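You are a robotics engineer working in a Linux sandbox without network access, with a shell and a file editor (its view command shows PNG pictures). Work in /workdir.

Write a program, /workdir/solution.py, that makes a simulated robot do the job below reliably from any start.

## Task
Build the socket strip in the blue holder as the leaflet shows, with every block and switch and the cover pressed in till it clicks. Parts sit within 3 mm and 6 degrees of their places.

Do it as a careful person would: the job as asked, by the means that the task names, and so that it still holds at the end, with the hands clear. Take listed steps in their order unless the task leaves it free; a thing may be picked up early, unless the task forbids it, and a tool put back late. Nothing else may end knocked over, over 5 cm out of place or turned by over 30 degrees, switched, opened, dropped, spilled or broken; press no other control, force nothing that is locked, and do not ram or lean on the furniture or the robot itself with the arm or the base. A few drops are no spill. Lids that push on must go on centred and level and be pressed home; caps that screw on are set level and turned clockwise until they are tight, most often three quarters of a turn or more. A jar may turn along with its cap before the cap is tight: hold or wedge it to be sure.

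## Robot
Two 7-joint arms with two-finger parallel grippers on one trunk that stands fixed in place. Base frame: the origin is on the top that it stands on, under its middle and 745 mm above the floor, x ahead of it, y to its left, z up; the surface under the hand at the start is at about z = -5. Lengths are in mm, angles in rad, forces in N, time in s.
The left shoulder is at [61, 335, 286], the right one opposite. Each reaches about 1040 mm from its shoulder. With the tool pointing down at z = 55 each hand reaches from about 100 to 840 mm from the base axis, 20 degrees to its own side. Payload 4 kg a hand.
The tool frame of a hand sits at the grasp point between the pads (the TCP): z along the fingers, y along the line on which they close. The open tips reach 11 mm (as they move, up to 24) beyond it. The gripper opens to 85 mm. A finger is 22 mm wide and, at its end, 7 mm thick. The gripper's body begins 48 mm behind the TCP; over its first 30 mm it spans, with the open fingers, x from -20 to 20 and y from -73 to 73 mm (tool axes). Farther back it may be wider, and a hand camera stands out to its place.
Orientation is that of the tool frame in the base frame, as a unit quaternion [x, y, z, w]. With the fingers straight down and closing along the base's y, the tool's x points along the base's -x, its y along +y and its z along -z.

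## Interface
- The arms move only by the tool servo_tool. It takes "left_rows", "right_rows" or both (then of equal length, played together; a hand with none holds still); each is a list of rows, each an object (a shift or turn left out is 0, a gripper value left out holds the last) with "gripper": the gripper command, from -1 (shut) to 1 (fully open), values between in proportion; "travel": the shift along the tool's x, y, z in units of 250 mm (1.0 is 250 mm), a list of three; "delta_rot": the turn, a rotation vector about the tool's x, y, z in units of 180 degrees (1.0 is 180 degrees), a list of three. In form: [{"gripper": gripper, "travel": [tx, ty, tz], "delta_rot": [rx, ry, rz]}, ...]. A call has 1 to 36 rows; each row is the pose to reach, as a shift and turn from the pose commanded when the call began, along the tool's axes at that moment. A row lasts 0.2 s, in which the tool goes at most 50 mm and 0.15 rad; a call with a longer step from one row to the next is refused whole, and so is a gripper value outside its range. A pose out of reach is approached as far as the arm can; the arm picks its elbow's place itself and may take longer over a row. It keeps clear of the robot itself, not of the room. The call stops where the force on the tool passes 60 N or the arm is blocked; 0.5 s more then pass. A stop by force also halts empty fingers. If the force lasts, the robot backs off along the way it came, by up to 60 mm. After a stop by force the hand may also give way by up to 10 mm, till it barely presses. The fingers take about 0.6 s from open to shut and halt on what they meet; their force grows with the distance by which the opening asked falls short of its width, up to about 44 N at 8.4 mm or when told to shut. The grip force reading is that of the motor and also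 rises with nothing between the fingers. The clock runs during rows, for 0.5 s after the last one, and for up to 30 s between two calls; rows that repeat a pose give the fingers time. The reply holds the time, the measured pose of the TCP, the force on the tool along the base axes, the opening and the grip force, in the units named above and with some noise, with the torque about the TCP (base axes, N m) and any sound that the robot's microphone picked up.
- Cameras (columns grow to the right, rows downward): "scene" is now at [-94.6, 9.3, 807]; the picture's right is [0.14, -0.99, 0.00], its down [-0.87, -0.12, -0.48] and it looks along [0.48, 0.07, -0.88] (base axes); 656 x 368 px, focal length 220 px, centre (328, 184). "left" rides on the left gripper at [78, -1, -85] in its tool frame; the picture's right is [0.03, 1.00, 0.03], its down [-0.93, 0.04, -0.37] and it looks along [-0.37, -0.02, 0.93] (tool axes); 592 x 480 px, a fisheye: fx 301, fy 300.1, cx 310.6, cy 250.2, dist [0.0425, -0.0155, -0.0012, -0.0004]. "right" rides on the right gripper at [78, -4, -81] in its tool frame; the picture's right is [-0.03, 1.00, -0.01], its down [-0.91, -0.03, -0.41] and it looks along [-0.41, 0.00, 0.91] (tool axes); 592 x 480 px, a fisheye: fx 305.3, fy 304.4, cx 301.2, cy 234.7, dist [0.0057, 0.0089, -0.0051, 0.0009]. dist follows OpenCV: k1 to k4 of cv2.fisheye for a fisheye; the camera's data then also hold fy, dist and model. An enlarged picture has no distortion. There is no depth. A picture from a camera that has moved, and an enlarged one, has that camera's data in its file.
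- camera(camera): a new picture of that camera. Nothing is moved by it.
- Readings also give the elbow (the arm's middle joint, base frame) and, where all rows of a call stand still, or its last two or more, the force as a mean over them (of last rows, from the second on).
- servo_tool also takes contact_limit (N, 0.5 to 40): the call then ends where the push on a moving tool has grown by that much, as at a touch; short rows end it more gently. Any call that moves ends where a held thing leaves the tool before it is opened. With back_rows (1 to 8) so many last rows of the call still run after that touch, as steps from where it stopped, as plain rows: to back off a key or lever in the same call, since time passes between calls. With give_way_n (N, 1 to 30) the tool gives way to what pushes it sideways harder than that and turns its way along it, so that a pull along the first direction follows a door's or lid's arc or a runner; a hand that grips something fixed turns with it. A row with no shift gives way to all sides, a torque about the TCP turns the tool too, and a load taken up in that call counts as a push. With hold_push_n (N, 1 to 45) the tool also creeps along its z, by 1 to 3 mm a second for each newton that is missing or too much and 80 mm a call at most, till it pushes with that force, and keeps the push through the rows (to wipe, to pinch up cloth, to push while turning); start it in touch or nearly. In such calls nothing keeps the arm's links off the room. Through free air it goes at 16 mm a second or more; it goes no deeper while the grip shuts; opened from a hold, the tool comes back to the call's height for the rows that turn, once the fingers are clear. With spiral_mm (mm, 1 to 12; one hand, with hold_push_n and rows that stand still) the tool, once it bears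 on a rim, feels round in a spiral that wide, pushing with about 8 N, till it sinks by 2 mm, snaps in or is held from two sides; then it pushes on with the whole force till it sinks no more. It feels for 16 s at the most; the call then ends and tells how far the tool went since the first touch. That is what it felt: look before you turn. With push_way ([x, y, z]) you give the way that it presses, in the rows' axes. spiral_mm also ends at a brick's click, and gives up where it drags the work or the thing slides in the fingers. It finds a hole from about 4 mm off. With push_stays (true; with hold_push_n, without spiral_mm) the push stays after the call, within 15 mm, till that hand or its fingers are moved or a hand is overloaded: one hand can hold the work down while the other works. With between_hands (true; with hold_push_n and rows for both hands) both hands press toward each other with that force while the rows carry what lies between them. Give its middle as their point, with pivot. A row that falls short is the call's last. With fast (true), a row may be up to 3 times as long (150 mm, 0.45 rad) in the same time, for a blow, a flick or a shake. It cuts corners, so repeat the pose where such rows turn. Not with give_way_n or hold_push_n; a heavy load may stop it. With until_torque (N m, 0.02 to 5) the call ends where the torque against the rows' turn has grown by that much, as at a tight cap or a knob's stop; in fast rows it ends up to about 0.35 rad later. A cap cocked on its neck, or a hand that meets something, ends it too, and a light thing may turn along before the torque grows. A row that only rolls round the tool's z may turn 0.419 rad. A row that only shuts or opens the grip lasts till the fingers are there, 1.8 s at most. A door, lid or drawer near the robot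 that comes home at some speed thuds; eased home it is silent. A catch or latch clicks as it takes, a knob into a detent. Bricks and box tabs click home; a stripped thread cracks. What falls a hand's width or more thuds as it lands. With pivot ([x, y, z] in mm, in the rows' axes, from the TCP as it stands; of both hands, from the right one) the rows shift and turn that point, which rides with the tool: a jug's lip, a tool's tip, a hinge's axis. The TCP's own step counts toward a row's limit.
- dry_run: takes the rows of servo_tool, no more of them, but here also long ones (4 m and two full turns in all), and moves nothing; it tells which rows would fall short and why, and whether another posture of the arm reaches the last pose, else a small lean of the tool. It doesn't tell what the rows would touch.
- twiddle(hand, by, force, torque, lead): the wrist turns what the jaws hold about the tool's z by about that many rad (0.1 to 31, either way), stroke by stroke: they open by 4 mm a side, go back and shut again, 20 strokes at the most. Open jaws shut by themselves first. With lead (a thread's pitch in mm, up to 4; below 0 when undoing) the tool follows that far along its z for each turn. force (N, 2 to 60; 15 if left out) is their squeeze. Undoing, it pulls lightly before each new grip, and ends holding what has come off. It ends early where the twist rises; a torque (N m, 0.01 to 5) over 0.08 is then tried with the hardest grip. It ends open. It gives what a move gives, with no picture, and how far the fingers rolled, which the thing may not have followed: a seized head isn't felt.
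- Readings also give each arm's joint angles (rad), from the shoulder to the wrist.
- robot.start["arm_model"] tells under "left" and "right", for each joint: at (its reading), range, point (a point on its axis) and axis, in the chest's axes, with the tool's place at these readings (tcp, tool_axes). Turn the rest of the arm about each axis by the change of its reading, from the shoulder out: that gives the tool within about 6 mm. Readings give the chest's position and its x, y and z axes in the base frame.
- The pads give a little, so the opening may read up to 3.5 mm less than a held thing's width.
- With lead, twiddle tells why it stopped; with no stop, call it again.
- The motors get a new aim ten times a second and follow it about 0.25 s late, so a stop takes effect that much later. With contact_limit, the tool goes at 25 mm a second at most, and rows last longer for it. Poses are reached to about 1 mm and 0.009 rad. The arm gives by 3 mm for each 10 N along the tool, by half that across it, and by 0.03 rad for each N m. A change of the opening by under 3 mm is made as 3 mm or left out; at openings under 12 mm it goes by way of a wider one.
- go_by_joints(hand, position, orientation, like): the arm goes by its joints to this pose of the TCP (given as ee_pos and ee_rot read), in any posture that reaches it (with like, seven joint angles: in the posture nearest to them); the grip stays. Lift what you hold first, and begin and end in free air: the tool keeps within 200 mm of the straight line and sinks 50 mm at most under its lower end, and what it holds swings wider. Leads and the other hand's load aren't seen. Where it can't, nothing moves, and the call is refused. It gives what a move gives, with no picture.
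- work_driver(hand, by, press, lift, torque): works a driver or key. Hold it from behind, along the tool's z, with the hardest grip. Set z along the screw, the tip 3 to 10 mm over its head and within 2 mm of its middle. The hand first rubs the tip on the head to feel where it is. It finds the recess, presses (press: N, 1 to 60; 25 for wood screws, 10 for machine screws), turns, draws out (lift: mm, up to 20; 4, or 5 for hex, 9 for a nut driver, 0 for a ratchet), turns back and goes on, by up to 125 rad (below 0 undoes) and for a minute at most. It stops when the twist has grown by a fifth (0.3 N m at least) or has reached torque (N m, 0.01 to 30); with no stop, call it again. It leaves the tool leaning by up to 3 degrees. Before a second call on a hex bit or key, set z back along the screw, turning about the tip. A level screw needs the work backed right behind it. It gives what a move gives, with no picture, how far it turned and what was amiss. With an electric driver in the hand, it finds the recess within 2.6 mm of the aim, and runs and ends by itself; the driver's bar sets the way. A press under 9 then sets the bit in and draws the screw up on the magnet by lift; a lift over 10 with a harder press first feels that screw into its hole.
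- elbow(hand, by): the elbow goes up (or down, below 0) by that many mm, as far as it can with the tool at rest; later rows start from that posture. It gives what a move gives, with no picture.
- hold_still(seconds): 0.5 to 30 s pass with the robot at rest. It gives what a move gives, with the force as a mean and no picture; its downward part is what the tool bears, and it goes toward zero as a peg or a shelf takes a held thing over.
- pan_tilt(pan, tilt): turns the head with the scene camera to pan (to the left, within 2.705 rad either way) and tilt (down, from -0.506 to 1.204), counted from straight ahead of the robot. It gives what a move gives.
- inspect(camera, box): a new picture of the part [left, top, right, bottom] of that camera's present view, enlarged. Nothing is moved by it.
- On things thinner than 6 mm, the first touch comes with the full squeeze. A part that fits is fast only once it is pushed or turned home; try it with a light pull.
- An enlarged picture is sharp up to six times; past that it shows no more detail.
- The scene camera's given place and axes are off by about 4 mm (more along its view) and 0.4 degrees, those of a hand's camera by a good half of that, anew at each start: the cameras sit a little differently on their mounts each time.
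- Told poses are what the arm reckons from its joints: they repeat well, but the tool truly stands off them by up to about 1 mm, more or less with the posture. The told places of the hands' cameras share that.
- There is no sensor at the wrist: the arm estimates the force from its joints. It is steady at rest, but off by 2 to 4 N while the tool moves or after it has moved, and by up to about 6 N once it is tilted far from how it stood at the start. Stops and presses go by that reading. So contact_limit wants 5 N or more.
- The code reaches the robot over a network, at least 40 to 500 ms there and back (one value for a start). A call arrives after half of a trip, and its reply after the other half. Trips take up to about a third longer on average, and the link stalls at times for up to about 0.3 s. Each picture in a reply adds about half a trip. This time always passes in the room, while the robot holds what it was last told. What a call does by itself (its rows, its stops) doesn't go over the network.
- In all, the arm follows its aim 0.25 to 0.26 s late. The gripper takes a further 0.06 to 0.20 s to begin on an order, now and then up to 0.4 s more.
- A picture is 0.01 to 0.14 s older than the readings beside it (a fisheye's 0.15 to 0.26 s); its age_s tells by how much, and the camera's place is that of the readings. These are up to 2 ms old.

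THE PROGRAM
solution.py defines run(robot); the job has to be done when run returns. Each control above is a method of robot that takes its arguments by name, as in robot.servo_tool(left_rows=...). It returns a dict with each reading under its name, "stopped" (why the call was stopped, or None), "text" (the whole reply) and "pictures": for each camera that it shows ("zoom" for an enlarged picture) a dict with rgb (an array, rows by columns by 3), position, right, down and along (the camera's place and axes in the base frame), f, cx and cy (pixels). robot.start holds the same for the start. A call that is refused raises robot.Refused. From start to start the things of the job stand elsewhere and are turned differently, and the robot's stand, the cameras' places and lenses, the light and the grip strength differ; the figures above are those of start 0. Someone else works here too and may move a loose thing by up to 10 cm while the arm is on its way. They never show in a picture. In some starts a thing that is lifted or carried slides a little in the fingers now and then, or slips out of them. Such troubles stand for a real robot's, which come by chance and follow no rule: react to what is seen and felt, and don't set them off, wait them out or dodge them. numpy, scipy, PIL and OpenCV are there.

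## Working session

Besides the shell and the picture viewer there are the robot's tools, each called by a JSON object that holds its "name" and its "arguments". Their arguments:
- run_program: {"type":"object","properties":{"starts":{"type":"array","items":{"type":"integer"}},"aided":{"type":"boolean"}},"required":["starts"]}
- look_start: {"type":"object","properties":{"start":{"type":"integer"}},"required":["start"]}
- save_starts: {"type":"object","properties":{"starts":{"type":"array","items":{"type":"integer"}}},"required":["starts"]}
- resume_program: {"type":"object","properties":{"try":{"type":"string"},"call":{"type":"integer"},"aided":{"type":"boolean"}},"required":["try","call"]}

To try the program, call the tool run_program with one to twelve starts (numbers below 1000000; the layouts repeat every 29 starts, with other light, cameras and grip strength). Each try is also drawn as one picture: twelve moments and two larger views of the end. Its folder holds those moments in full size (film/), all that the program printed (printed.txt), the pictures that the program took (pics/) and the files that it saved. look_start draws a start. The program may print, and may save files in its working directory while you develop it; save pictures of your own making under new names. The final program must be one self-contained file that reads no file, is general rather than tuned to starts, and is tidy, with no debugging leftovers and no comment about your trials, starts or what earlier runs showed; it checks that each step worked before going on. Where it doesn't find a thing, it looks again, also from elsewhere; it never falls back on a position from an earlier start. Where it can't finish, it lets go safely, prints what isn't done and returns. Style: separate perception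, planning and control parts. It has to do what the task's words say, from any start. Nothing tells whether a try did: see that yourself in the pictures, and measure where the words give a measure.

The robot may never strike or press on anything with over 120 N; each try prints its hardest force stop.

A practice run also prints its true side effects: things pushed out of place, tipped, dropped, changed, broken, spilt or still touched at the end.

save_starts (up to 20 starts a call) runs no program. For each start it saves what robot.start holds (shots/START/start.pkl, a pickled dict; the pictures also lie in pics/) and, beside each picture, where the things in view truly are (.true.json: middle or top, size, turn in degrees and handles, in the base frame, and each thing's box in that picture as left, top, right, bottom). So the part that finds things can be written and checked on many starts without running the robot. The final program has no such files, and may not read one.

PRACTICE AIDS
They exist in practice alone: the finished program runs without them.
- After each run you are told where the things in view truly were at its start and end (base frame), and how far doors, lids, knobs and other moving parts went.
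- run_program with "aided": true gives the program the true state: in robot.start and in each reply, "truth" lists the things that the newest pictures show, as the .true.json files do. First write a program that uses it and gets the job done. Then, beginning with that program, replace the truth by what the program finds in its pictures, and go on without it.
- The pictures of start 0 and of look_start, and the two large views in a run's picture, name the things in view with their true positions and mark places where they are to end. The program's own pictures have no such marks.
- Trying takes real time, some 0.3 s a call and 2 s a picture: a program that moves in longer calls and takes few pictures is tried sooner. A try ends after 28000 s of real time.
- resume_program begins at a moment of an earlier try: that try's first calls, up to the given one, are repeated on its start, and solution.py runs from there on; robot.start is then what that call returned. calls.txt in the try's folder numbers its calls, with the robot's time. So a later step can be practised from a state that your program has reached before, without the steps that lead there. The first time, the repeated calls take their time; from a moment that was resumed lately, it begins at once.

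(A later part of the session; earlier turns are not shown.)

{"name": "run_program", "arguments": {"starts": [58,59,60,61,62,63,64,65,66,67,68,69], "aided": true}}

```text
start 58: the program ran to its end; ended at 1782 s after 1046 calls; force stops 0; side effects: none; picture: runs/029_start58/film.png
truly, at the start (base frame, mm): brass contact rail middle [342.0, 380.0, 8.0], turned -92.0 degrees; brass contact rail middle [374.0, 379.0, 8.0], turned -92.0 degrees; mains connector middle [399.0, 567.0, 5.0], turned -165.0 degrees; fuse carrier middle [393.0, 150.0, 0.0], turned -99.0 degrees; overload breaker middle [470.0, 101.0, 3.0], turned -153.0 degrees; pilot lamp middle [485.0, -109.0, 0.0], turned -103.0 degrees; red rocker switch middle [334.0, 207.0, 2.0], turned -47.0 degrees; outlet block middle [68.0, 111.0, 11.0], turned -10.0 degrees; yellow rocker switch middle [379.0, -64.0, 2.0], turned -51.0 degrees; outlet block middle [148.0, -165.0, 11.0], turned -98.0 degrees; green rocker switch middle [400.0, -137.0, 2.0], turned 53.0 degrees; outlet block middle [133.0, 141.0, 11.0], turned -52.0 degrees; blue rocker switch middle [465.0, 8.0, 2.0], turned 140.0 degrees; outlet block middle [225.0, -19.0, 11.0], turned -11.0 degrees; charger block middle [222.0, 77.0, 4.0], turned 39.0 degrees; socket strip cover middle [460.0, 321.0, 10.0], turned -88.0 degrees
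truly, at the end (base frame, mm): brass contact rail middle [293.0, 382.0, 12.0], turned -92.0 degrees; brass contact rail middle [251.0, 384.0, 12.0], turned 88.0 degrees; mains connector middle [278.0, 537.0, 18.0], turned -92.0 degrees; fuse carrier middle [277.0, 517.0, 18.0], turned -92.0 degrees; overload breaker middle [276.0, 499.0, 20.0], turned -92.0 degrees; pilot lamp middle [276.0, 480.0, 19.0], turned -2.0 degrees; red rocker switch middle [275.0, 463.0, 20.0], turned 88.0 degrees; outlet block middle [274.0, 434.0, 18.0], turned 88.0 degrees; yellow rocker switch middle [273.0, 405.0, 20.0], turned 88.0 degrees; outlet block middle [267.0, 259.0, 18.0], turned -92.0 degrees; green rocker switch middle [270.0, 346.0, 20.0], turned -92.0 degrees; outlet block middle [269.0, 318.0, 18.0], turned 88.0 degrees; blue rocker switch middle [268.0, 288.0, 19.0], turned 87.0 degrees; outlet block middle [271.0, 376.0, 18.0], turned 88.0 degrees; charger block middle [265.0, 228.0, 18.0], turned 88.0 degrees; socket strip cover middle [272.0, 383.0, 18.0], turned -92.0 degrees
The socket strip is built.

start 59: the program ran to its end; ended at 1710 s after 1016 calls; force stops 0; side effects: none; picture: runs/029_start59/film.png
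truly, at the start (base frame, mm): brass contact rail middle [243.0, 428.0, 8.0], turned -84.0 degrees; brass contact rail middle [278.0, 432.0, 8.0], turned -84.0 degrees; mains connector middle [237.0, -13.0, 5.0], turned -63.0 degrees; fuse carrier middle [171.0, -132.0, 0.0], turned 11.0 degrees; overload breaker middle [391.0, -10.0, 3.0], turned -178.0 degrees; pilot lamp middle [200.0, 73.0, 0.0], turned 57.0 degrees; red rocker switch middle [75.0, 69.0, 1.0], turned 137.0 degrees; outlet block middle [294.0, 199.0, 11.0], turned -149.0 degrees; yellow rocker switch middle [445.0, -68.0, 1.0], turned 169.0 degrees; outlet block middle [356.0, 61.0, 11.0], turned 96.0 degrees; green rocker switch middle [274.0, 244.0, 1.0], turned -159.0 degrees; outlet block middle [550.0, -79.0, 11.0], turned 176.0 degrees; blue rocker switch middle [181.0, 161.0, 1.0], turned -27.0 degrees; outlet block middle [290.0, 74.0, 11.0], turned -91.0 degrees; charger block middle [292.0, 657.0, 4.0], turned 26.0 degrees; socket strip cover middle [354.0, 411.0, 10.0], turned -80.0 degrees
truly, at the end (base frame, mm): brass contact rail middle [196.0, 423.0, 12.0], turned -84.0 degrees; brass contact rail middle [151.0, 418.0, 12.0], turned -84.0 degrees; mains connector middle [156.0, 589.0, 19.0], turned -84.0 degrees; overload breaker middle [161.0, 547.0, 21.0], turned 96.0 degrees; pilot lamp middle [163.0, 527.0, 19.0], turned -174.0 degrees; red rocker switch middle [165.0, 508.0, 21.0], turned 96.0 degrees; outlet block middle [168.0, 476.0, 20.0], turned -84.0 degrees; yellow rocker switch middle [171.0, 445.0, 21.0], turned 96.0 degrees; outlet block middle [174.0, 413.0, 19.0], turned 96.0 degrees; green rocker switch middle [177.0, 381.0, 21.0], turned -84.0 degrees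; outlet block middle [187.0, 286.0, 19.0], turned 96.0 degrees; blue rocker switch middle [184.0, 318.0, 21.0], turned 96.0 degrees; outlet block middle [181.0, 349.0, 19.0], turned -84.0 degrees; charger block middle [191.0, 251.0, 19.0], turned -84.0 degrees; socket strip cover middle [173.0, 421.0, 19.0], turned -84.0 degrees; red glazed pot middle [273.0, -473.0, 16.0], turned -38.0 degrees
The socket strip is built.

start 60: the program ran to its end; ended at 2790 s after 1382 calls; force stops 0; side effects: none; picture: runs/029_start60/film.png
truly, at the start (base frame, mm): brass contact rail middle [335.0, 375.0, 5.0], turned -95.0 degrees; brass contact rail middle [369.0, 372.0, 5.0], turned -95.0 degrees; mains connector middle [259.0, 12.0, 2.0], turned 93.0 degrees; fuse carrier middle [201.0, 99.0, -3.0], turned 175.0 degrees; overload breaker middle [431.0, -59.0, 0.0], turned -179.0 degrees; pilot lamp middle [143.0, -86.0, -3.0], turned -152.0 degrees; red rocker switch middle [325.0, -101.0, -1.0], turned -99.0 degrees; outlet block middle [502.0, 401.0, 8.0], turned -8.0 degrees; yellow rocker switch middle [376.0, 110.0, -1.0], turned 105.0 degrees; outlet block middle [19.0, 145.0, 8.0], turned -100.0 degrees; green rocker switch middle [312.0, 83.0, -1.0], turned 38.0 degrees; outlet block middle [459.0, -216.0, 8.0], turned 100.0 degrees; blue rocker switch middle [462.0, 14.0, -1.0], turned 50.0 degrees; outlet block middle [427.0, 147.0, 8.0], turned -51.0 degrees; charger block middle [531.0, -95.0, 1.0], turned 138.0 degrees; socket strip cover middle [426.0, 387.0, 8.0], turned -92.0 degrees
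truly, at the end (base frame, mm): brass contact rail middle [243.0, 383.0, 9.0], turned 85.0 degrees; brass contact rail middle [288.0, 378.0, 9.0], turned -95.0 degrees; mains connector middle [279.0, 548.0, 17.0], turned 85.0 degrees; fuse carrier middle [277.0, 526.0, 17.0], turned 86.0 degrees; overload breaker middle [276.0, 506.0, 18.0], turned -95.0 degrees; pilot lamp middle [274.0, 486.0, 17.0], turned -5.0 degrees; red rocker switch middle [272.0, 468.0, 19.0], turned 85.0 degrees; outlet block middle [254.0, 245.0, 17.0], turned 85.0 degrees; yellow rocker switch middle [511.0, 75.0, 11.0], turned -4.0 degrees; outlet block middle [259.0, 309.0, 17.0], turned -95.0 degrees; green rocker switch middle [312.0, 83.0, -1.0], turned 38.0 degrees; outlet block middle [265.0, 372.0, 17.0], turned 85.0 degrees; blue rocker switch middle [462.0, 14.0, -1.0], turned 50.0 degrees; outlet block middle [270.0, 436.0, 17.0], turned -95.0 degrees; charger block middle [531.0, -95.0, 1.0], turned 138.0 degrees; socket strip cover middle [426.0, 387.0, 8.0], turned -92.0 degrees
Stopped: the yellow switch is nowhere to be seen.
Not done: charger, yellow switch, green switch, blue switch, cover.

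start 61: the program ran to its end; ended at 1848 s after 1074 calls; force stops 0; side effects: none; picture: runs/029_start61/film.png
truly, at the start (base frame, mm): brass contact rail middle [344.0, 375.0, 14.0], turned -90.0 degrees; brass contact rail middle [379.0, 375.0, 14.0], turned -90.0 degrees; mains connector middle [314.0, 63.0, 11.0], turned -177.0 degrees; fuse carrier middle [125.0, 259.0, 6.0], turned 95.0 degrees; overload breaker middle [329.0, -5.0, 9.0], turned -92.0 degrees; pilot lamp middle [189.0, 211.0, 6.0], turned -130.0 degrees; red rocker switch middle [415.0, 179.0, 7.0], turned 42.0 degrees; outlet block middle [349.0, 592.0, 17.0], turned -36.0 degrees; yellow rocker switch middle [465.0, 34.0, 7.0], turned 62.0 degrees; outlet block middle [107.0, 77.0, 17.0], turned -179.0 degrees; green rocker switch middle [410.0, 122.0, 7.0], turned -162.0 degrees; outlet block middle [473.0, -236.0, 17.0], turned -148.0 degrees; blue rocker switch middle [197.0, 109.0, 7.0], turned -113.0 degrees; outlet block middle [247.0, -1.0, 17.0], turned -82.0 degrees; charger block middle [331.0, 140.0, 10.0], turned -144.0 degrees; socket strip cover middle [466.0, 411.0, 16.0], turned -96.0 degrees
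truly, at the end (base frame, mm): brass contact rail middle [297.0, 375.0, 18.0], turned -90.0 degrees; brass contact rail middle [251.0, 375.0, 18.0], turned 90.0 degrees; mains connector middle [275.0, 544.0, 25.0], turned 89.0 degrees; fuse carrier middle [275.0, 522.0, 25.0], turned 90.0 degrees; overload breaker middle [275.0, 502.0, 27.0], turned 90.0 degrees; pilot lamp middle [275.0, 482.0, 25.0], turned 90.0 degrees; red rocker switch middle [275.0, 463.0, 28.0], turned -90.0 degrees; outlet block middle [274.0, 240.0, 25.0], turned -90.0 degrees; yellow rocker switch middle [274.0, 399.0, 27.0], turned -90.0 degrees; outlet block middle [274.0, 367.0, 25.0], turned -90.0 degrees; green rocker switch middle [274.0, 335.0, 27.0], turned 89.0 degrees; outlet block middle [274.0, 304.0, 25.0], turned -90.0 degrees; blue rocker switch middle [274.0, 272.0, 27.0], turned 89.0 degrees; outlet block middle [275.0, 431.0, 25.0], turned -90.0 degrees; charger block middle [273.0, 205.0, 25.0], turned 90.0 degrees; socket strip cover middle [274.0, 375.0, 25.0], turned -90.0 degrees
The socket strip is built.

start 62: the program ran to its end; ended at 1729 s after 1030 calls; force stops 0; side effects: none; picture: runs/029_start62/film.png
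truly, at the start (base frame, mm): brass contact rail middle [316.0, 274.0, 9.0], turned -86.0 degrees; brass contact rail middle [350.0, 276.0, 9.0], turned -86.0 degrees; mains connector middle [299.0, -8.0, 6.0], turned -29.0 degrees; fuse carrier middle [143.0, -50.0, 1.0], turned -112.0 degrees; overload breaker middle [154.0, 20.0, 4.0], turned -7.0 degrees; pilot lamp middle [110.0, 60.0, 1.0], turned -129.0 degrees; red rocker switch middle [255.0, -26.0, 2.0], turned -59.0 degrees; outlet block middle [156.0, 470.0, 12.0], turned 123.0 degrees; yellow rocker switch middle [249.0, -234.0, 2.0], turned 159.0 degrees; outlet block middle [405.0, 10.0, 12.0], turned -140.0 degrees; green rocker switch middle [324.0, 61.0, 2.0], turned 108.0 degrees; outlet block middle [164.0, -164.0, 12.0], turned 2.0 degrees; blue rocker switch middle [279.0, -186.0, 2.0], turned 69.0 degrees; outlet block middle [405.0, -190.0, 12.0], turned 66.0 degrees; charger block middle [348.0, -44.0, 5.0], turned 2.0 degrees; socket strip cover middle [414.0, 247.0, 11.0], turned -88.0 degrees
truly, at the end (base frame, mm): brass contact rail middle [269.0, 270.0, 13.0], turned -86.0 degrees; brass contact rail middle [224.0, 268.0, 13.0], turned -86.0 degrees; mains connector middle [236.0, 434.0, 20.0], turned -86.0 degrees; fuse carrier middle [237.0, 412.0, 20.0], turned 94.0 degrees; overload breaker middle [238.0, 392.0, 21.0], turned 94.0 degrees; red rocker switch middle [241.0, 355.0, 21.0], turned 93.0 degrees; outlet block middle [255.0, 136.0, 20.0], turned 94.0 degrees; yellow rocker switch middle [245.0, 292.0, 21.0], turned 94.0 degrees; outlet block middle [243.0, 324.0, 20.0], turned -86.0 degrees; green rocker switch middle [249.0, 230.0, 21.0], turned -86.0 degrees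; outlet block middle [247.0, 261.0, 20.0], turned 93.0 degrees; blue rocker switch middle [253.0, 168.0, 22.0], turned 94.0 degrees; outlet block middle [251.0, 199.0, 20.0], turned -86.0 degrees; charger block middle [258.0, 103.0, 20.0], turned 94.0 degrees; socket strip cover middle [247.0, 269.0, 19.0], turned -86.0 degrees; green banded branch middle [326.0, -459.0, 37.0], turned 142.0 degrees
The socket strip is built.

start 63: the program ran to its end; ended at 158 s after 48 calls; force stops 0; side effects: none; picture: runs/029_start63/film.png
truly, at the start (base frame, mm): brass contact rail middle [333.0, 110.0, 5.0], turned -92.0 degrees; brass contact rail middle [367.0, 109.0, 5.0], turned -92.0 degrees; mains connector middle [245.0, -212.0, 2.0], turned 100.0 degrees; fuse carrier middle [478.0, -402.0, -3.0], turned -38.0 degrees; overload breaker middle [133.0, -195.0, 0.0], turned 131.0 degrees; pilot lamp middle [485.0, -340.0, -3.0], turned 179.0 degrees; red rocker switch middle [130.0, -80.0, -2.0], turned -91.0 degrees; outlet block middle [364.0, 316.0, 8.0], turned 2.0 degrees; yellow rocker switch middle [374.0, -302.0, -2.0], turned 16.0 degrees; outlet block middle [339.0, -259.0, 8.0], turned -130.0 degrees; green rocker switch middle [203.0, -137.0, -2.0], turned 18.0 degrees; outlet block middle [345.0, -185.0, 8.0], turned 11.0 degrees; blue rocker switch middle [450.0, -193.0, -2.0], turned -157.0 degrees; outlet block middle [457.0, -243.0, 8.0], turned 179.0 degrees; charger block middle [269.0, -302.0, 1.0], turned 85.0 degrees; socket strip cover middle [444.0, 84.0, 8.0], turned -89.0 degrees
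truly, at the end (base frame, mm): brass contact rail middle [333.0, 110.0, 5.0], turned -92.0 degrees; brass contact rail middle [367.0, 109.0, 5.0], turned -92.0 degrees; mains connector middle [245.0, -212.0, 2.0], turned 100.0 degrees; fuse carrier middle [478.0, -402.0, -3.0], turned -38.0 degrees; overload breaker middle [133.0, -195.0, 0.0], turned 131.0 degrees; pilot lamp middle [485.0, -340.0, -3.0], turned 179.0 degrees; red rocker switch middle [130.0, -80.0, -2.0], turned -91.0 degrees; outlet block middle [364.0, 316.0, 8.0], turned 2.0 degrees; yellow rocker switch middle [374.0, -302.0, -2.0], turned 16.0 degrees; outlet block middle [339.0, -259.0, 8.0], turned -130.0 degrees; green rocker switch middle [203.0, -137.0, -2.0], turned 18.0 degrees; outlet block middle [345.0, -185.0, 8.0], turned 11.0 degrees; blue rocker switch middle [450.0, -193.0, -2.0], turned -157.0 degrees; outlet block middle [457.0, -243.0, 8.0], turned 179.0 degrees; charger block middle [269.0, -302.0, 1.0], turned 85.0 degrees; socket strip cover middle [444.0, 84.0, 8.0], turned -89.0 degrees
Stopped: the leaflet cannot be read.
Not done: rail, rail, mains, fuse, breaker, lamp, outlet, outlet, outlet, outlet, charger, red switch, yellow switch, green switch, blue switch, cover.

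start 64: the program ran to its end; ended at 1872 s after 1120 calls; force stops 0; side effects: none; picture: runs/029_start64/film.png
truly, at the start (base frame, mm): brass contact rail middle [250.0, 303.0, 6.0], turned -85.0 degrees; brass contact rail middle [284.0, 306.0, 6.0], turned -85.0 degrees; mains connector middle [360.0, -111.0, 3.0], turned -114.0 degrees; fuse carrier middle [381.0, -2.0, -2.0], turned 96.0 degrees; overload breaker middle [311.0, 134.0, 1.0], turned 90.0 degrees; pilot lamp middle [193.0, 26.0, -2.0], turned -141.0 degrees; red rocker switch middle [330.0, 79.0, -1.0], turned -54.0 degrees; outlet block middle [59.0, 116.0, 9.0], turned -34.0 degrees; yellow rocker switch middle [240.0, -52.0, -1.0], turned -64.0 degrees; outlet block middle [134.0, -205.0, 9.0], turned 23.0 degrees; green rocker switch middle [387.0, 70.0, -1.0], turned 173.0 degrees; outlet block middle [272.0, 29.0, 9.0], turned 84.0 degrees; blue rocker switch middle [116.0, 135.0, -1.0], turned -25.0 degrees; outlet block middle [183.0, -76.0, 9.0], turned 178.0 degrees; charger block middle [262.0, 494.0, 2.0], turned -150.0 degrees; socket strip cover middle [381.0, 329.0, 9.0], turned 89.0 degrees
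truly, at the end (base frame, mm): brass contact rail middle [202.0, 299.0, 10.0], turned -85.0 degrees; brass contact rail middle [158.0, 295.0, 10.0], turned -85.0 degrees; mains connector middle [166.0, 462.0, 17.0], turned 95.0 degrees; fuse carrier middle [168.0, 440.0, 17.0], turned -85.0 degrees; overload breaker middle [169.0, 421.0, 19.0], turned -85.0 degrees; red rocker switch middle [172.0, 383.0, 19.0], turned -85.0 degrees; outlet block middle [192.0, 165.0, 17.0], turned -85.0 degrees; yellow rocker switch middle [178.0, 321.0, 18.0], turned 95.0 degrees; outlet block middle [186.0, 227.0, 17.0], turned -85.0 degrees; green rocker switch middle [183.0, 258.0, 20.0], turned -85.0 degrees; outlet block middle [175.0, 352.0, 17.0], turned 95.0 degrees; blue rocker switch middle [189.0, 196.0, 18.0], turned -85.0 degrees; outlet block middle [181.0, 290.0, 17.0], turned -85.0 degrees; charger block middle [195.0, 132.0, 17.0], turned 95.0 degrees; socket strip cover middle [180.0, 297.0, 17.0], turned -85.0 degrees; red glazed pot middle [272.0, -589.0, 16.0], turned -29.0 degrees
The socket strip is built.

start 65: the program ran to its end; ended at 2085 s after 1212 calls; force stops 0; side effects: none; picture: runs/029_start65/film.png
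truly, at the start (base frame, mm): brass contact rail middle [318.0, 167.0, 11.0], turned -93.0 degrees; brass contact rail middle [350.0, 166.0, 11.0], turned -93.0 degrees; mains connector middle [442.0, -109.0, 8.0], turned -178.0 degrees; fuse carrier middle [473.0, 9.0, 4.0], turned 73.0 degrees; overload breaker middle [167.0, -31.0, 6.0], turned 22.0 degrees; pilot lamp middle [494.0, 133.0, 4.0], turned -92.0 degrees; red rocker switch middle [229.0, -252.0, 5.0], turned -122.0 degrees; outlet block middle [378.0, 372.0, 14.0], turned -108.0 degrees; yellow rocker switch middle [265.0, -79.0, 5.0], turned -18.0 degrees; outlet block middle [357.0, -174.0, 14.0], turned 105.0 degrees; green rocker switch middle [315.0, -66.0, 5.0], turned -56.0 degrees; outlet block middle [48.0, -152.0, 14.0], turned -109.0 degrees; blue rocker switch middle [147.0, -114.0, 5.0], turned 129.0 degrees; outlet block middle [349.0, -249.0, 14.0], turned -69.0 degrees; charger block middle [58.0, -244.0, 7.0], turned -69.0 degrees; socket strip cover middle [402.0, 152.0, 14.0], turned -91.0 degrees
truly, at the end (base frame, mm): brass contact rail middle [227.0, 172.0, 15.0], turned -93.0 degrees; brass contact rail middle [268.0, 170.0, 15.0], turned -93.0 degrees; mains connector middle [255.0, 325.0, 22.0], turned 87.0 degrees; fuse carrier middle [254.0, 305.0, 21.0], turned 87.0 degrees; overload breaker middle [253.0, 287.0, 23.0], turned 87.0 degrees; pilot lamp middle [252.0, 268.0, 22.0], turned -92.0 degrees; red rocker switch middle [251.0, 251.0, 23.0], turned -93.0 degrees; outlet block middle [250.0, 222.0, 22.0], turned 88.0 degrees; yellow rocker switch middle [248.0, 193.0, 23.0], turned -93.0 degrees; outlet block middle [247.0, 164.0, 21.0], turned 87.0 degrees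; green rocker switch middle [245.0, 135.0, 24.0], turned 87.0 degrees; outlet block middle [241.0, 48.0, 21.0], turned -93.0 degrees; blue rocker switch middle [242.0, 77.0, 23.0], turned 87.0 degrees; outlet block middle [244.0, 106.0, 21.0], turned -93.0 degrees; charger block middle [240.0, 16.0, 21.0], turned 87.0 degrees; socket strip cover middle [247.0, 171.0, 21.0], turned -93.0 degrees
The socket strip is built.

start 66: the program ran to its end; ended at 1976 s after 896 calls; force stops 0; side effects: none; picture: runs/029_start66/film.png
truly, at the start (base frame, mm): brass contact rail middle [299.0, 250.0, 7.0], turned -94.0 degrees; brass contact rail middle [331.0, 248.0, 7.0], turned -94.0 degrees; mains connector middle [157.0, -152.0, 4.0], turned 134.0 degrees; fuse carrier middle [80.0, -106.0, 0.0], turned -34.0 degrees; overload breaker middle [195.0, -43.0, 3.0], turned 21.0 degrees; pilot lamp middle [204.0, 34.0, 0.0], turned -23.0 degrees; red rocker switch middle [487.0, -170.0, 1.0], turned 26.0 degrees; outlet block middle [214.0, 492.0, 10.0], turned -115.0 degrees; yellow rocker switch middle [124.0, -250.0, 1.0], turned -94.0 degrees; outlet block middle [356.0, 10.0, 10.0], turned 55.0 degrees; green rocker switch middle [104.0, 48.0, 1.0], turned 101.0 degrees; outlet block middle [283.0, -14.0, 10.0], turned 178.0 degrees; blue rocker switch middle [310.0, -92.0, 1.0], turned 11.0 degrees; outlet block middle [284.0, -163.0, 10.0], turned 113.0 degrees; charger block middle [354.0, -190.0, 3.0], turned -123.0 degrees; socket strip cover middle [420.0, 235.0, 10.0], turned -98.0 degrees
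truly, at the end (base frame, mm): brass contact rail middle [250.0, 255.0, 11.0], turned -94.0 degrees; brass contact rail middle [208.0, 258.0, 11.0], turned -94.0 degrees; mains connector middle [240.0, 411.0, 18.0], turned -94.0 degrees; fuse carrier middle [238.0, 391.0, 18.0], turned 86.0 degrees; overload breaker middle [237.0, 372.0, 19.0], turned 86.0 degrees; pilot lamp middle [237.0, 348.0, 17.0], turned 118.0 degrees; red rocker switch middle [487.0, -170.0, 1.0], turned 26.0 degrees; outlet block middle [214.0, 492.0, 10.0], turned -115.0 degrees; yellow rocker switch middle [124.0, -250.0, 1.0], turned -94.0 degrees; outlet block middle [356.0, 10.0, 10.0], turned 55.0 degrees; green rocker switch middle [104.0, 48.0, 1.0], turned 101.0 degrees; outlet block middle [283.0, -14.0, 10.0], turned 178.0 degrees; blue rocker switch middle [310.0, -92.0, 1.0], turned 11.0 degrees; outlet block middle [284.0, -163.0, 10.0], turned 113.0 degrees; charger block middle [354.0, -190.0, 3.0], turned -123.0 degrees; socket strip cover middle [420.0, 235.0, 10.0], turned -98.0 degrees
Stopped: the fingers missed the lamp.
Not done: lamp, outlet, outlet, outlet, outlet, charger, red switch, yellow switch, green switch, blue switch, cover.

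start 67: the program ran to its end; ended at 1857 s after 1123 calls; force stops 0; side effects: none; picture: runs/029_start67/film.png
truly, at the start (base frame, mm): brass contact rail middle [307.0, 239.0, 7.0], turned -84.0 degrees; brass contact rail middle [341.0, 243.0, 7.0], turned -84.0 degrees; mains connector middle [374.0, -10.0, 4.0], turned 154.0 degrees; fuse carrier middle [203.0, -43.0, -1.0], turned -124.0 degrees; overload breaker middle [72.0, -154.0, 2.0], turned -107.0 degrees; pilot lamp middle [154.0, 16.0, -1.0], turned 87.0 degrees; red rocker switch middle [264.0, -240.0, 1.0], turned 24.0 degrees; outlet block middle [312.0, 431.0, 10.0], turned 8.0 degrees; yellow rocker switch middle [262.0, -126.0, 1.0], turned -146.0 degrees; outlet block middle [461.0, -111.0, 10.0], turned 99.0 degrees; green rocker switch middle [437.0, 13.0, 1.0], turned -28.0 degrees; outlet block middle [398.0, -105.0, 10.0], turned 170.0 degrees; blue rocker switch middle [401.0, -175.0, 1.0], turned -122.0 degrees; outlet block middle [426.0, -233.0, 10.0], turned -23.0 degrees; charger block middle [322.0, -92.0, 3.0], turned 50.0 degrees; socket strip cover middle [422.0, 235.0, 10.0], turned -91.0 degrees
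truly, at the end (base frame, mm): brass contact rail middle [214.0, 228.0, 11.0], turned -84.0 degrees; brass contact rail middle [260.0, 233.0, 11.0], turned -84.0 degrees; mains connector middle [220.0, 400.0, 19.0], turned 96.0 degrees; fuse carrier middle [222.0, 377.0, 19.0], turned 96.0 degrees; overload breaker middle [224.0, 357.0, 20.0], turned 95.0 degrees; pilot lamp middle [226.0, 337.0, 19.0], turned -84.0 degrees; red rocker switch middle [228.0, 319.0, 20.0], turned 96.0 degrees; outlet block middle [231.0, 287.0, 19.0], turned -85.0 degrees; yellow rocker switch middle [235.0, 255.0, 20.0], turned 96.0 degrees; outlet block middle [252.0, 97.0, 19.0], turned 96.0 degrees; green rocker switch middle [242.0, 192.0, 20.0], turned -84.0 degrees; outlet block middle [245.0, 160.0, 19.0], turned 96.0 degrees; blue rocker switch middle [248.0, 128.0, 20.0], turned 96.0 degrees; outlet block middle [238.0, 224.0, 19.0], turned -84.0 degrees; charger block middle [255.0, 62.0, 19.0], turned 96.0 degrees; socket strip cover middle [237.0, 231.0, 18.0], turned -84.0 degrees
The socket strip is built.

start 68: the program ran to its end; ended at 1733 s after 1008 calls; force stops 0; side effects: none; picture: runs/029_start68/film.png
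truly, at the start (base frame, mm): brass contact rail middle [355.0, 378.0, 4.0], turned -95.0 degrees; brass contact rail middle [386.0, 375.0, 4.0], turned -95.0 degrees; mains connector middle [486.0, 607.0, 1.0], turned 168.0 degrees; fuse carrier middle [212.0, -124.0, -3.0], turned -5.0 degrees; overload breaker middle [352.0, 126.0, -1.0], turned 135.0 degrees; pilot lamp middle [318.0, 71.0, -3.0], turned -145.0 degrees; red rocker switch middle [283.0, 19.0, -2.0], turned -87.0 degrees; outlet block middle [394.0, 194.0, 7.0], turned -38.0 degrees; yellow rocker switch middle [260.0, 165.0, -2.0], turned -5.0 degrees; outlet block middle [228.0, 12.0, 7.0], turned -88.0 degrees; green rocker switch middle [204.0, 71.0, -2.0], turned 110.0 degrees; outlet block middle [141.0, -55.0, 7.0], turned -159.0 degrees; blue rocker switch middle [254.0, -74.0, -2.0], turned -121.0 degrees; outlet block middle [364.0, 31.0, 7.0], turned 48.0 degrees; charger block middle [400.0, 107.0, 0.0], turned -136.0 degrees; socket strip cover middle [478.0, 376.0, 6.0], turned -89.0 degrees
truly, at the end (base frame, mm): brass contact rail middle [263.0, 385.0, 8.0], turned 85.0 degrees; brass contact rail middle [305.0, 382.0, 8.0], turned -95.0 degrees; mains connector middle [297.0, 537.0, 14.0], turned -95.0 degrees; fuse carrier middle [295.0, 517.0, 14.0], turned -95.0 degrees; overload breaker middle [294.0, 498.0, 16.0], turned -95.0 degrees; pilot lamp middle [292.0, 480.0, 14.0], turned -95.0 degrees; red rocker switch middle [291.0, 463.0, 16.0], turned -95.0 degrees; outlet block middle [278.0, 319.0, 14.0], turned -95.0 degrees; yellow rocker switch middle [285.0, 406.0, 16.0], turned 85.0 degrees; outlet block middle [273.0, 261.0, 14.0], turned -95.0 degrees;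 green rocker switch middle [281.0, 348.0, 16.0], turned -95.0 degrees; outlet block middle [283.0, 377.0, 14.0], turned -95.0 degrees; blue rocker switch middle [276.0, 290.0, 16.0], turned 86.0 degrees; outlet block middle [288.0, 434.0, 14.0], turned 85.0 degrees; charger block middle [270.0, 230.0, 14.0], turned 85.0 degrees; socket strip cover middle [284.0, 384.0, 14.0], turned -95.0 degrees
The socket strip is built.

start 69: the program ran to its end; ended at 1995 s after 1087 calls; force stops 0; side effects: none; picture: runs/029_start69/film.png
truly, at the start (base frame, mm): brass contact rail middle [340.0, 177.0, 7.0], turned -94.0 degrees; brass contact rail middle [374.0, 175.0, 7.0], turned -94.0 degrees; mains connector middle [171.0, -45.0, 4.0], turned -57.0 degrees; fuse carrier middle [403.0, -27.0, -1.0], turned 93.0 degrees; overload breaker middle [174.0, -355.0, 2.0], turned 21.0 degrees; pilot lamp middle [401.0, -102.0, -1.0], turned -87.0 degrees; red rocker switch middle [378.0, -228.0, 0.0], turned 92.0 degrees; outlet block middle [343.0, 382.0, 10.0], turned 100.0 degrees; yellow rocker switch middle [354.0, -316.0, 0.0], turned -50.0 degrees; outlet block middle [229.0, -114.0, 10.0], turned -150.0 degrees; green rocker switch middle [553.0, -265.0, 0.0], turned -15.0 degrees; outlet block middle [429.0, -203.0, 10.0], turned 163.0 degrees; blue rocker switch middle [512.0, -340.0, 0.0], turned -23.0 degrees; outlet block middle [67.0, -122.0, 10.0], turned 22.0 degrees; charger block middle [225.0, -270.0, 3.0], turned 89.0 degrees; socket strip cover middle [460.0, 230.0, 9.0], turned -93.0 degrees
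truly, at the end (base frame, mm): brass contact rail middle [292.0, 181.0, 11.0], turned -94.0 degrees; brass contact rail middle [247.0, 183.0, 11.0], turned -94.0 degrees; mains connector middle [280.0, 348.0, 18.0], turned -94.0 degrees; fuse carrier middle [279.0, 326.0, 18.0], turned 86.0 degrees; overload breaker middle [278.0, 306.0, 19.0], turned -94.0 degrees; pilot lamp middle [276.0, 287.0, 18.0], turned 86.0 degrees; red rocker switch middle [275.0, 268.0, 19.0], turned -94.0 degrees; outlet block middle [261.0, 48.0, 18.0], turned 86.0 degrees; yellow rocker switch middle [271.0, 206.0, 19.0], turned -94.0 degrees; outlet block middle [273.0, 237.0, 18.0], turned -94.0 degrees; green rocker switch middle [267.0, 143.0, 19.0], turned 86.0 degrees; outlet block middle [265.0, 111.0, 18.0], turned 86.0 degrees; blue rocker switch middle [263.0, 80.0, 19.0], turned 87.0 degrees; outlet block middle [269.0, 174.0, 18.0], turned 86.0 degrees; charger block middle [259.0, 15.0, 18.0], turned -93.0 degrees; socket strip cover middle [270.0, 182.0, 17.0], turned -94.0 degrees
The socket strip is built.
```

```bash
cd /workdir && cat dev/rep.sh dev/ctx.sh && for r in runs/029_*; do echo "== $r"; grep -E "SETBACK|REFUSED" $r/log.txt | cut -c1-110; done
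```

```text
#!/bin/bash
# summary of a batch
for d in $(ls -d /workdir/runs/$1_start* | sort -V); do echo "== $(basename $d) $(tail -n1 $d/log.txt | cut -d']' -f1)] $(tail -n 2 $d/printed.txt | tr '\n' ' ' | cut -c1-110)"; grep -E "SETBACK|REFUSED|groped|EVENT.*stopped" $d/log.txt | sed 's/; the commanded.*//; s/servo_tool //' | cut -c1-${3:-130} | head -${2:-12}; done
#!/bin/bash
# ctx.sh run pattern before after [max]
grep -vE "bench|[-]- |faces" /workdir/runs/$1/log.txt | sed -E 's/^\[[0-9]+ [0-9]+ /[/; s/; the commanded.*//; s/ +/ /g' | awk '/ keep /{k=$3; next} {print $0, k; k=""}' | grep -E -m ${5:-9} -B$3 -A$4 "$2" | cut -c1-${W:-170}
== runs/029_start58
[494 631 c299] REFUSED go_by_joints it found no way there; nothing moved
[984 1147 c601] SETBACK no room to put the red switch in
[1155 1303 c685] SETBACK the fingers missed the yellow switch
== runs/029_start59
[432 569 c239] REFUSED go_by_joints it found no way there; nothing moved
[1326 1478 c786] REFUSED go_by_joints it found no way there; nothing moved
[1328 1481 c787] REFUSED go_by_joints it found no way there; nothing moved
[1330 1483 c788] REFUSED go_by_joints it found no way there; nothing moved
== runs/029_start60
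[1314 1492 c717] SETBACK the left arm fell short: stopped (left hand): the held thing left the tool; the comma
[1541 1697 c815] SETBACK the yellow switch is not where it was
[1764 1905 c914] SETBACK the fingers missed the yellow switch
[2435 2496 c1265] SETBACK the yellow switch is nowhere to be seen
[2529 2559 c1294] SETBACK the yellow switch is nowhere to be seen
[2610 2613 c1323] SETBACK the yellow switch is nowhere to be seen
[2697 2671 c1352] SETBACK the yellow switch is nowhere to be seen
[2783 2726 c1381] SETBACK the yellow switch is nowhere to be seen
== runs/029_start61
[1358 1530 c812] REFUSED go_by_joints it found no way there; nothing moved
[1456 1634 c877] SETBACK the fingers missed the charger
[1586 1738 c929] SETBACK the left arm fell short: stopped (left hand): the held thing left the tool; the comma
== runs/029_start62
[409 541 c228] SETBACK the fingers missed the fuse
[634 746 c341] REFUSED go_by_joints it found no way there; nothing moved
[1487 1635 c868] REFUSED go_by_joints it found no way there; nothing moved
== runs/029_start63
[145 265 c47] SETBACK the leaflet cannot be read
[145 265 c47] SETBACK the leaflet cannot be read
[145 265 c47] SETBACK the leaflet cannot be read
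[145 266 c47] SETBACK the leaflet cannot be read
[145 266 c47] SETBACK the leaflet cannot be read
[145 266 c47] SETBACK the leaflet cannot be read
[145 266 c47] SETBACK the leaflet cannot be read
[145 266 c47] SETBACK the leaflet cannot be read
== runs/029_start64
[87 231 c38] REFUSED go_by_joints it found no way there; nothing moved
[124 235 c39] REFUSED go_by_joints it found no way there; nothing moved
[128 237 c40] REFUSED go_by_joints it found no way there; nothing moved
[619 753 c365] SETBACK no room to put the breaker in
[1124 1279 c662] SETBACK the fingers missed the outlet
[1829 2072 c1098] REFUSED go_by_joints it found no way there; nothing moved
[1835 2076 c1099] REFUSED go_by_joints it found no way there; nothing moved
[1839 2079 c1100] REFUSED go_by_joints it found no way there; nothing moved
== runs/029_start65
[283 441 c157] SETBACK the fingers missed the mains
[779 892 c443] REFUSED go_by_joints it found no way there; nothing moved
[782 896 c444] REFUSED go_by_joints it found no way there; nothing moved
[995 1134 c589] SETBACK the left arm fell short: stopped (left hand): the held thing left the tool; the comman
[1419 1551 c826] SETBACK the right arm fell short: stopped (right hand): the held thing left the tool; the com
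[1800 1914 c1048] SETBACK the right arm fell short: stopped (right hand): the held thing left the tool; the co
== runs/029_start66
[576 701 c311] SETBACK the fingers missed the breaker
[930 1024 c483] SETBACK the lamp does not go home
[1074 1153 c537] SETBACK the fingers missed the lamp
[1211 1270 c595] SETBACK the fingers missed the lamp
[1362 1397 c653] SETBACK the fingers missed the lamp
[1503 1515 c708] SETBACK the fingers missed the lamp
[1662 1654 c769] SETBACK the fingers missed the lamp
[1817 1786 c828] SETBACK the fingers missed the lamp
[1967 1923 c893] SETBACK the fingers missed the lamp
== runs/029_start67
[552 710 c338] REFUSED go_by_joints it found no way there; nothing moved
[666 825 c401] SETBACK the fingers missed the lamp
[1473 1642 c903] SETBACK the left arm fell short: stopped (left hand): the held thing left the tool; the comma
== runs/029_start68
[776 920 c439] REFUSED go_by_joints it found no way there; nothing moved
== runs/029_start69
[1325 1520 c739] SETBACK the right arm fell short: stopped (right hand): the held thing left the tool; the com
```

```bash
cd /workdir && cut -c1-260 runs/029_start63/log.txt | head -40; ls runs/029_start63; cat dev/show.py; cat dev/common.py
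```

```text
[21 16 c9] cal right [ 0.37 -2.74  0.03  0.   -0.   -0.  ] 0.99
[58 42 c24] cal left [ 0.9   0.64 -0.71  0.    0.   -0.  ] 0.94
[94 67 c38] keep k001survey
[94 225 c38] bench 102.85 -9.83 [('base', [263.2, 113.3, 9.0]), ('rack', [350.3, 110.3, -3.6]), ('rail', [332.7, 110.9, 4.2]), ('rail', [367.9, 109.6, 4.2]), ('mains', [244.9, -212.7, 1.5]), ('fuse', [478.7, -402.2, -3.7]), ('breaker', [134.2, -195.6, -0.6]), 
[94 225 c38] press left 0.0 [ 0.    0.   -1.81]
[138 249 c43] push 8 [263.1 113.3  31.1] [-1.7, -1.9, 1.9] False 0.18
[140 251 c44] push 12 [263.2 113.3  30.4] [-2.6, -0.6, 11.8] False 0.26
[141 252 c45] push 16 [263.4 113.3  30.1] [-3.1, 0.0, 17.2] False 0.26
[143 254 c46] proud -1.08 from [263.17 113.33  31.18]
[145 265 c47] bench 102.84 -9.71 [('base', [263.2, 113.3, 9.1]), ('rack', [350.3, 110.3, -3.4]), ('rail', [332.7, 110.9, 4.3]), ('rail', [367.9, 109.7, 4.3]), ('mains', [244.9, -212.6, 1.6]), ('fuse', [478.7, -402.1, -3.5]), ('breaker', [134.2, -195.6, -0.5]),
[145 265 c47] SETBACK the leaflet cannot be read
[145 265 c47] SETBACK the leaflet cannot be read
[145 265 c47] SETBACK the leaflet cannot be read
[145 266 c47] SETBACK the leaflet cannot be read
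[145 266 c47] SETBACK the leaflet cannot be read
[145 266 c47] SETBACK the leaflet cannot be read
[145 266 c47] SETBACK the leaflet cannot be read
[145 266 c47] SETBACK the leaflet cannot be read
calls.txt
film
film.png
k001survey.pkl
log.txt
pics
printed.txt
solution.py
exec(open('/workdir/dev/common.py').read())
ims=[];names=[]; cols=3; sc=.8
for a in sys.argv[1:]:
    if a[0]=='c': cols=int(a[1:]); continue
    if a[0]=='s': sc=float(a[1:]); continue
    if '_' in a: run=a; continue
    d=K(run,a); V=d['views']; e=d['extra']
    if d['kind']=='base': shape,pose=e[:2]; pose=fit_pose(V,shape,pose,(2,2,.7,0,0,.003),CLOSE_REACHES[1:])[0]
    if d['kind']=='hold': shape,h=e; pose=V[0].tool@(fit_hold(V,shape,h) or h).inverse()
    if d['kind']=='confirm': shape=shape_of(e[0],e[2]); pose=fit_level(V,shape,e[1],CLOSE_REACHES,2.*e[3])[0]
    for v in V: ims.append(overlay(v,shape,pose) if d['kind'] in('base','hold','confirm') else img(v)); names.append(f"{run} {a} {d['kind']}")
mont(ims,cols,sc=sc,names=names)
import os; os.environ["OMP_NUM_THREADS"]=os.environ["OPENBLAS_NUM_THREADS"]="1"
import glob,pickle,json,sys,os,time
_src=''.join(open(f).read() for f in sorted(glob.glob('/workdir/src/*.py')))
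open('/tmp/whole.py','w').write(_src)
exec(compile(_src,'/tmp/whole.py','exec'))
np.set_printoptions(precision=2,suppress=True,linewidth=170)
def L(f): 
    p=pickle.load(open(f,'rb'))['pictures']; return p.get('zoom') or list(p.values())[0]
def draw(img,view,pts,col=(0,255,0),r=1):
    for u,v in view.project(pts): 
        if abs(u)<5000 and abs(v)<5000: cv2.circle(img,(int(round(u*8)),int(round(v*8))),int(r*8),col,-1,cv2.LINE_AA,3)
    return img
def img(view): return np.ascontiguousarray(view.rgb.clip(0,255).astype(np.uint8))
def mont(ims,n,out='/tmp/m.png',sc=1,names=None):
    H=max(i.shape[0] for i in ims); W=max(i.shape[1] for i in ims); t=[]
    for k,i in enumerate(ims):
        a=np.zeros((H,W,3),np.uint8); a[:i.shape[0],:i.shape[1]]=i if i.ndim==3 else i[...,None]
        a=cv2.resize(a,None,fx=sc,fy=sc,interpolation=cv2.INTER_AREA if sc<1 else cv2.INTER_CUBIC)
        if names: cv2.putText(a,str(names[k]),(3,14),0,0.45,(0,0,0),3);cv2.putText(a,str(names[k]),(3,14),0,0.45,(255,255,0),1)
        t.append(a)
    while len(t)%n: t.append(t[0]*0)
    cv2.imwrite(out,np.vstack([np.hstack(t[i:i+n]) for i in range(0,len(t),n)])[...,::-1])
def tri(obs):
    A=np.zeros((3,3)); b=np.zeros(3); rays=[]
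    for v,px in obs:
        d=unit(v.camera.R@np.append((np.array(px,float)-v.centre)/v.f,1)); M=np.eye(3)-np.outer(d,d); A+=M; b+=M@v.camera.p; rays.append((M,v.camera.p))
    p=np.linalg.solve(A,b); return p,max(np.linalg.norm(M@(p-c)) for M,c in rays)
def drawbox(im,v,box,col=(0,255,0)):
    c=v.project(box.corners())
    for i in range(8):
        for j in(1,2,4):
            if not i&j and np.abs(c[[i,i|j]]).max()<5000: cv2.line(im,tuple((c[i]*8).astype(int).tolist()),tuple((c[i|j]*8).astype(int).tolist()),col,1,cv2.LINE_AA,3)
    return im
def truth_of(d):
    th={}
    for r in [v[2] for v in d['views']]+[d['zoom'],d['scene']]:
        for t in r.get('truth',[]): th[(t['name'],tuple(t['centre']))]=t
    return list(th.values())
def unflat(o):
    if isinstance(o,dict):
        d={k:unflat(x) for k,x in o.items()}
        if '__c' in d:
            c=globals()[d.pop('__c')]; r=c.__new__(c); r.__dict__.update(d)
            if 'rgb' in d: r.rgb=r.rgb.astype(np.uint8); r.softened={}
            if 'blockers' in d:
                r.side=r.source; r.depths=np.full(r.size[::-1]//2+1,np.inf,np.float32)
            return r
        return d
    if isinstance(o,(list,tuple)): return [unflat(x) for x in o]
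    return o
def U(f): return unflat(pickle.load(open(f,'rb')))
def S(s):
    d=U(f'/workdir/data/s{s}.pkl')
    for h in('left','right'):
        v,tool,op,mount=d['cal'][h]; v.tool=tool; x,sh=camera_error(v,op)
        for w in d['views']:
            if w.source==h: w.tool=w.camera@mount.inverse(); w.camera=w.camera.nudged(x); w.block(w.blockers)
    th={(t['name'],tuple(t['centre'])):t for t in d['truth']}
    return d['views'][:8],list(th.values())
def pmap(f,xs):
    import multiprocessing as mp
    cv2.setNumThreads(1)
    with mp.get_context('fork').Pool(2) as p: return p.map(f,xs,1)
def S1(s):
    views,tr=S(s); cams,*r=pickle.load(open(f'/tmp/st{s}.pkl','rb'))
    for v,c in zip(views,cams): v.camera=c
    return views,tr,*r

def topmap(b,views):
    c=b.clutter; h=((c.gaps<0)*np.arange(1,c.gaps.shape[2]+1)).max(2)*c.STEP
    pl=table_places(2,b.table_z,TABLE_LOW-120,TABLE_HIGH+60); num=0;den=1e-9
    for v in views:
        w=v.within(v.project(pl),2)*(v.shows(pl)+.02)*(v.camera.p[2]/np.linalg.norm(pl-v.camera.p,axis=-1))**60; num=num+w[...,None]*v.sample(v.project(pl)); den=den+w[...,None]
    im=(num/np.maximum(den-1e-9,1e-30)).astype(np.uint8); H=cv2.resize(h,im.shape[1::-1],interpolation=0); col=cv2.applyColorMap(np.clip(H*.9,0,255).astype(np.uint8),cv2.COLORMAP_JET)[...,::-1]
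    im[H>0]=im[H>0]*.4+col[H>0]*.6
    for t in [b.leaflet]+b.kit:
        for bx in t.solids()[:1]: cv2.polylines(im,[cv2.convexHull(((bx.corners()[:,:2]-pl[0,0,:2])/2)[:,::-1].round().astype(np.int32))],True,(0,255,0))
    return im[::-1,::-1]
def report(b,tr):
    out=[]
    for p in b.blocks+[b.cover]:
        T=np.array([t['centre'] for t in tr if (p.colour or p.kind)+' ' in t['name']+' '])
        out.append(p.pose.p-T[np.linalg.norm(T-p.pose.p,axis=1).argmin()] if p.pose else np.ones(3)*99)
    out=np.array(out); e=np.linalg.norm(out,axis=1); return out.mean(0),e.max().round(1),str((b.blocks+[b.cover])[e.argmax()])
def log(*a): print(*[round(float(x),2) if isinstance(x,(float,np.floating)) else x for x in a],flush=True)
def keep(*a): pass
def K(run,n):
    f=glob.glob(f'/workdir/runs/{run}/k{int(n):03d}*.pkl')[0]; d=U(f); d['kind']=os.path.basename(f)[4:-4]
    for v in d['views']: v.depths=v.depths.astype(np.float32)
    return d
def shape_of(name,scale):
    w=name.split(); return (rail_shape() if name=='rail' else cover_shape() if name=='cover' else block_shape(w[-1],w[0] if len(w)>1 else None)).at_scale(scale)
def overlay(v,shape,pose,col=(0,255,0),im=None): return draw(img(v) if im is None else im,v,pose(shape.edges_in(v,pose).points),col,1.2)
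```

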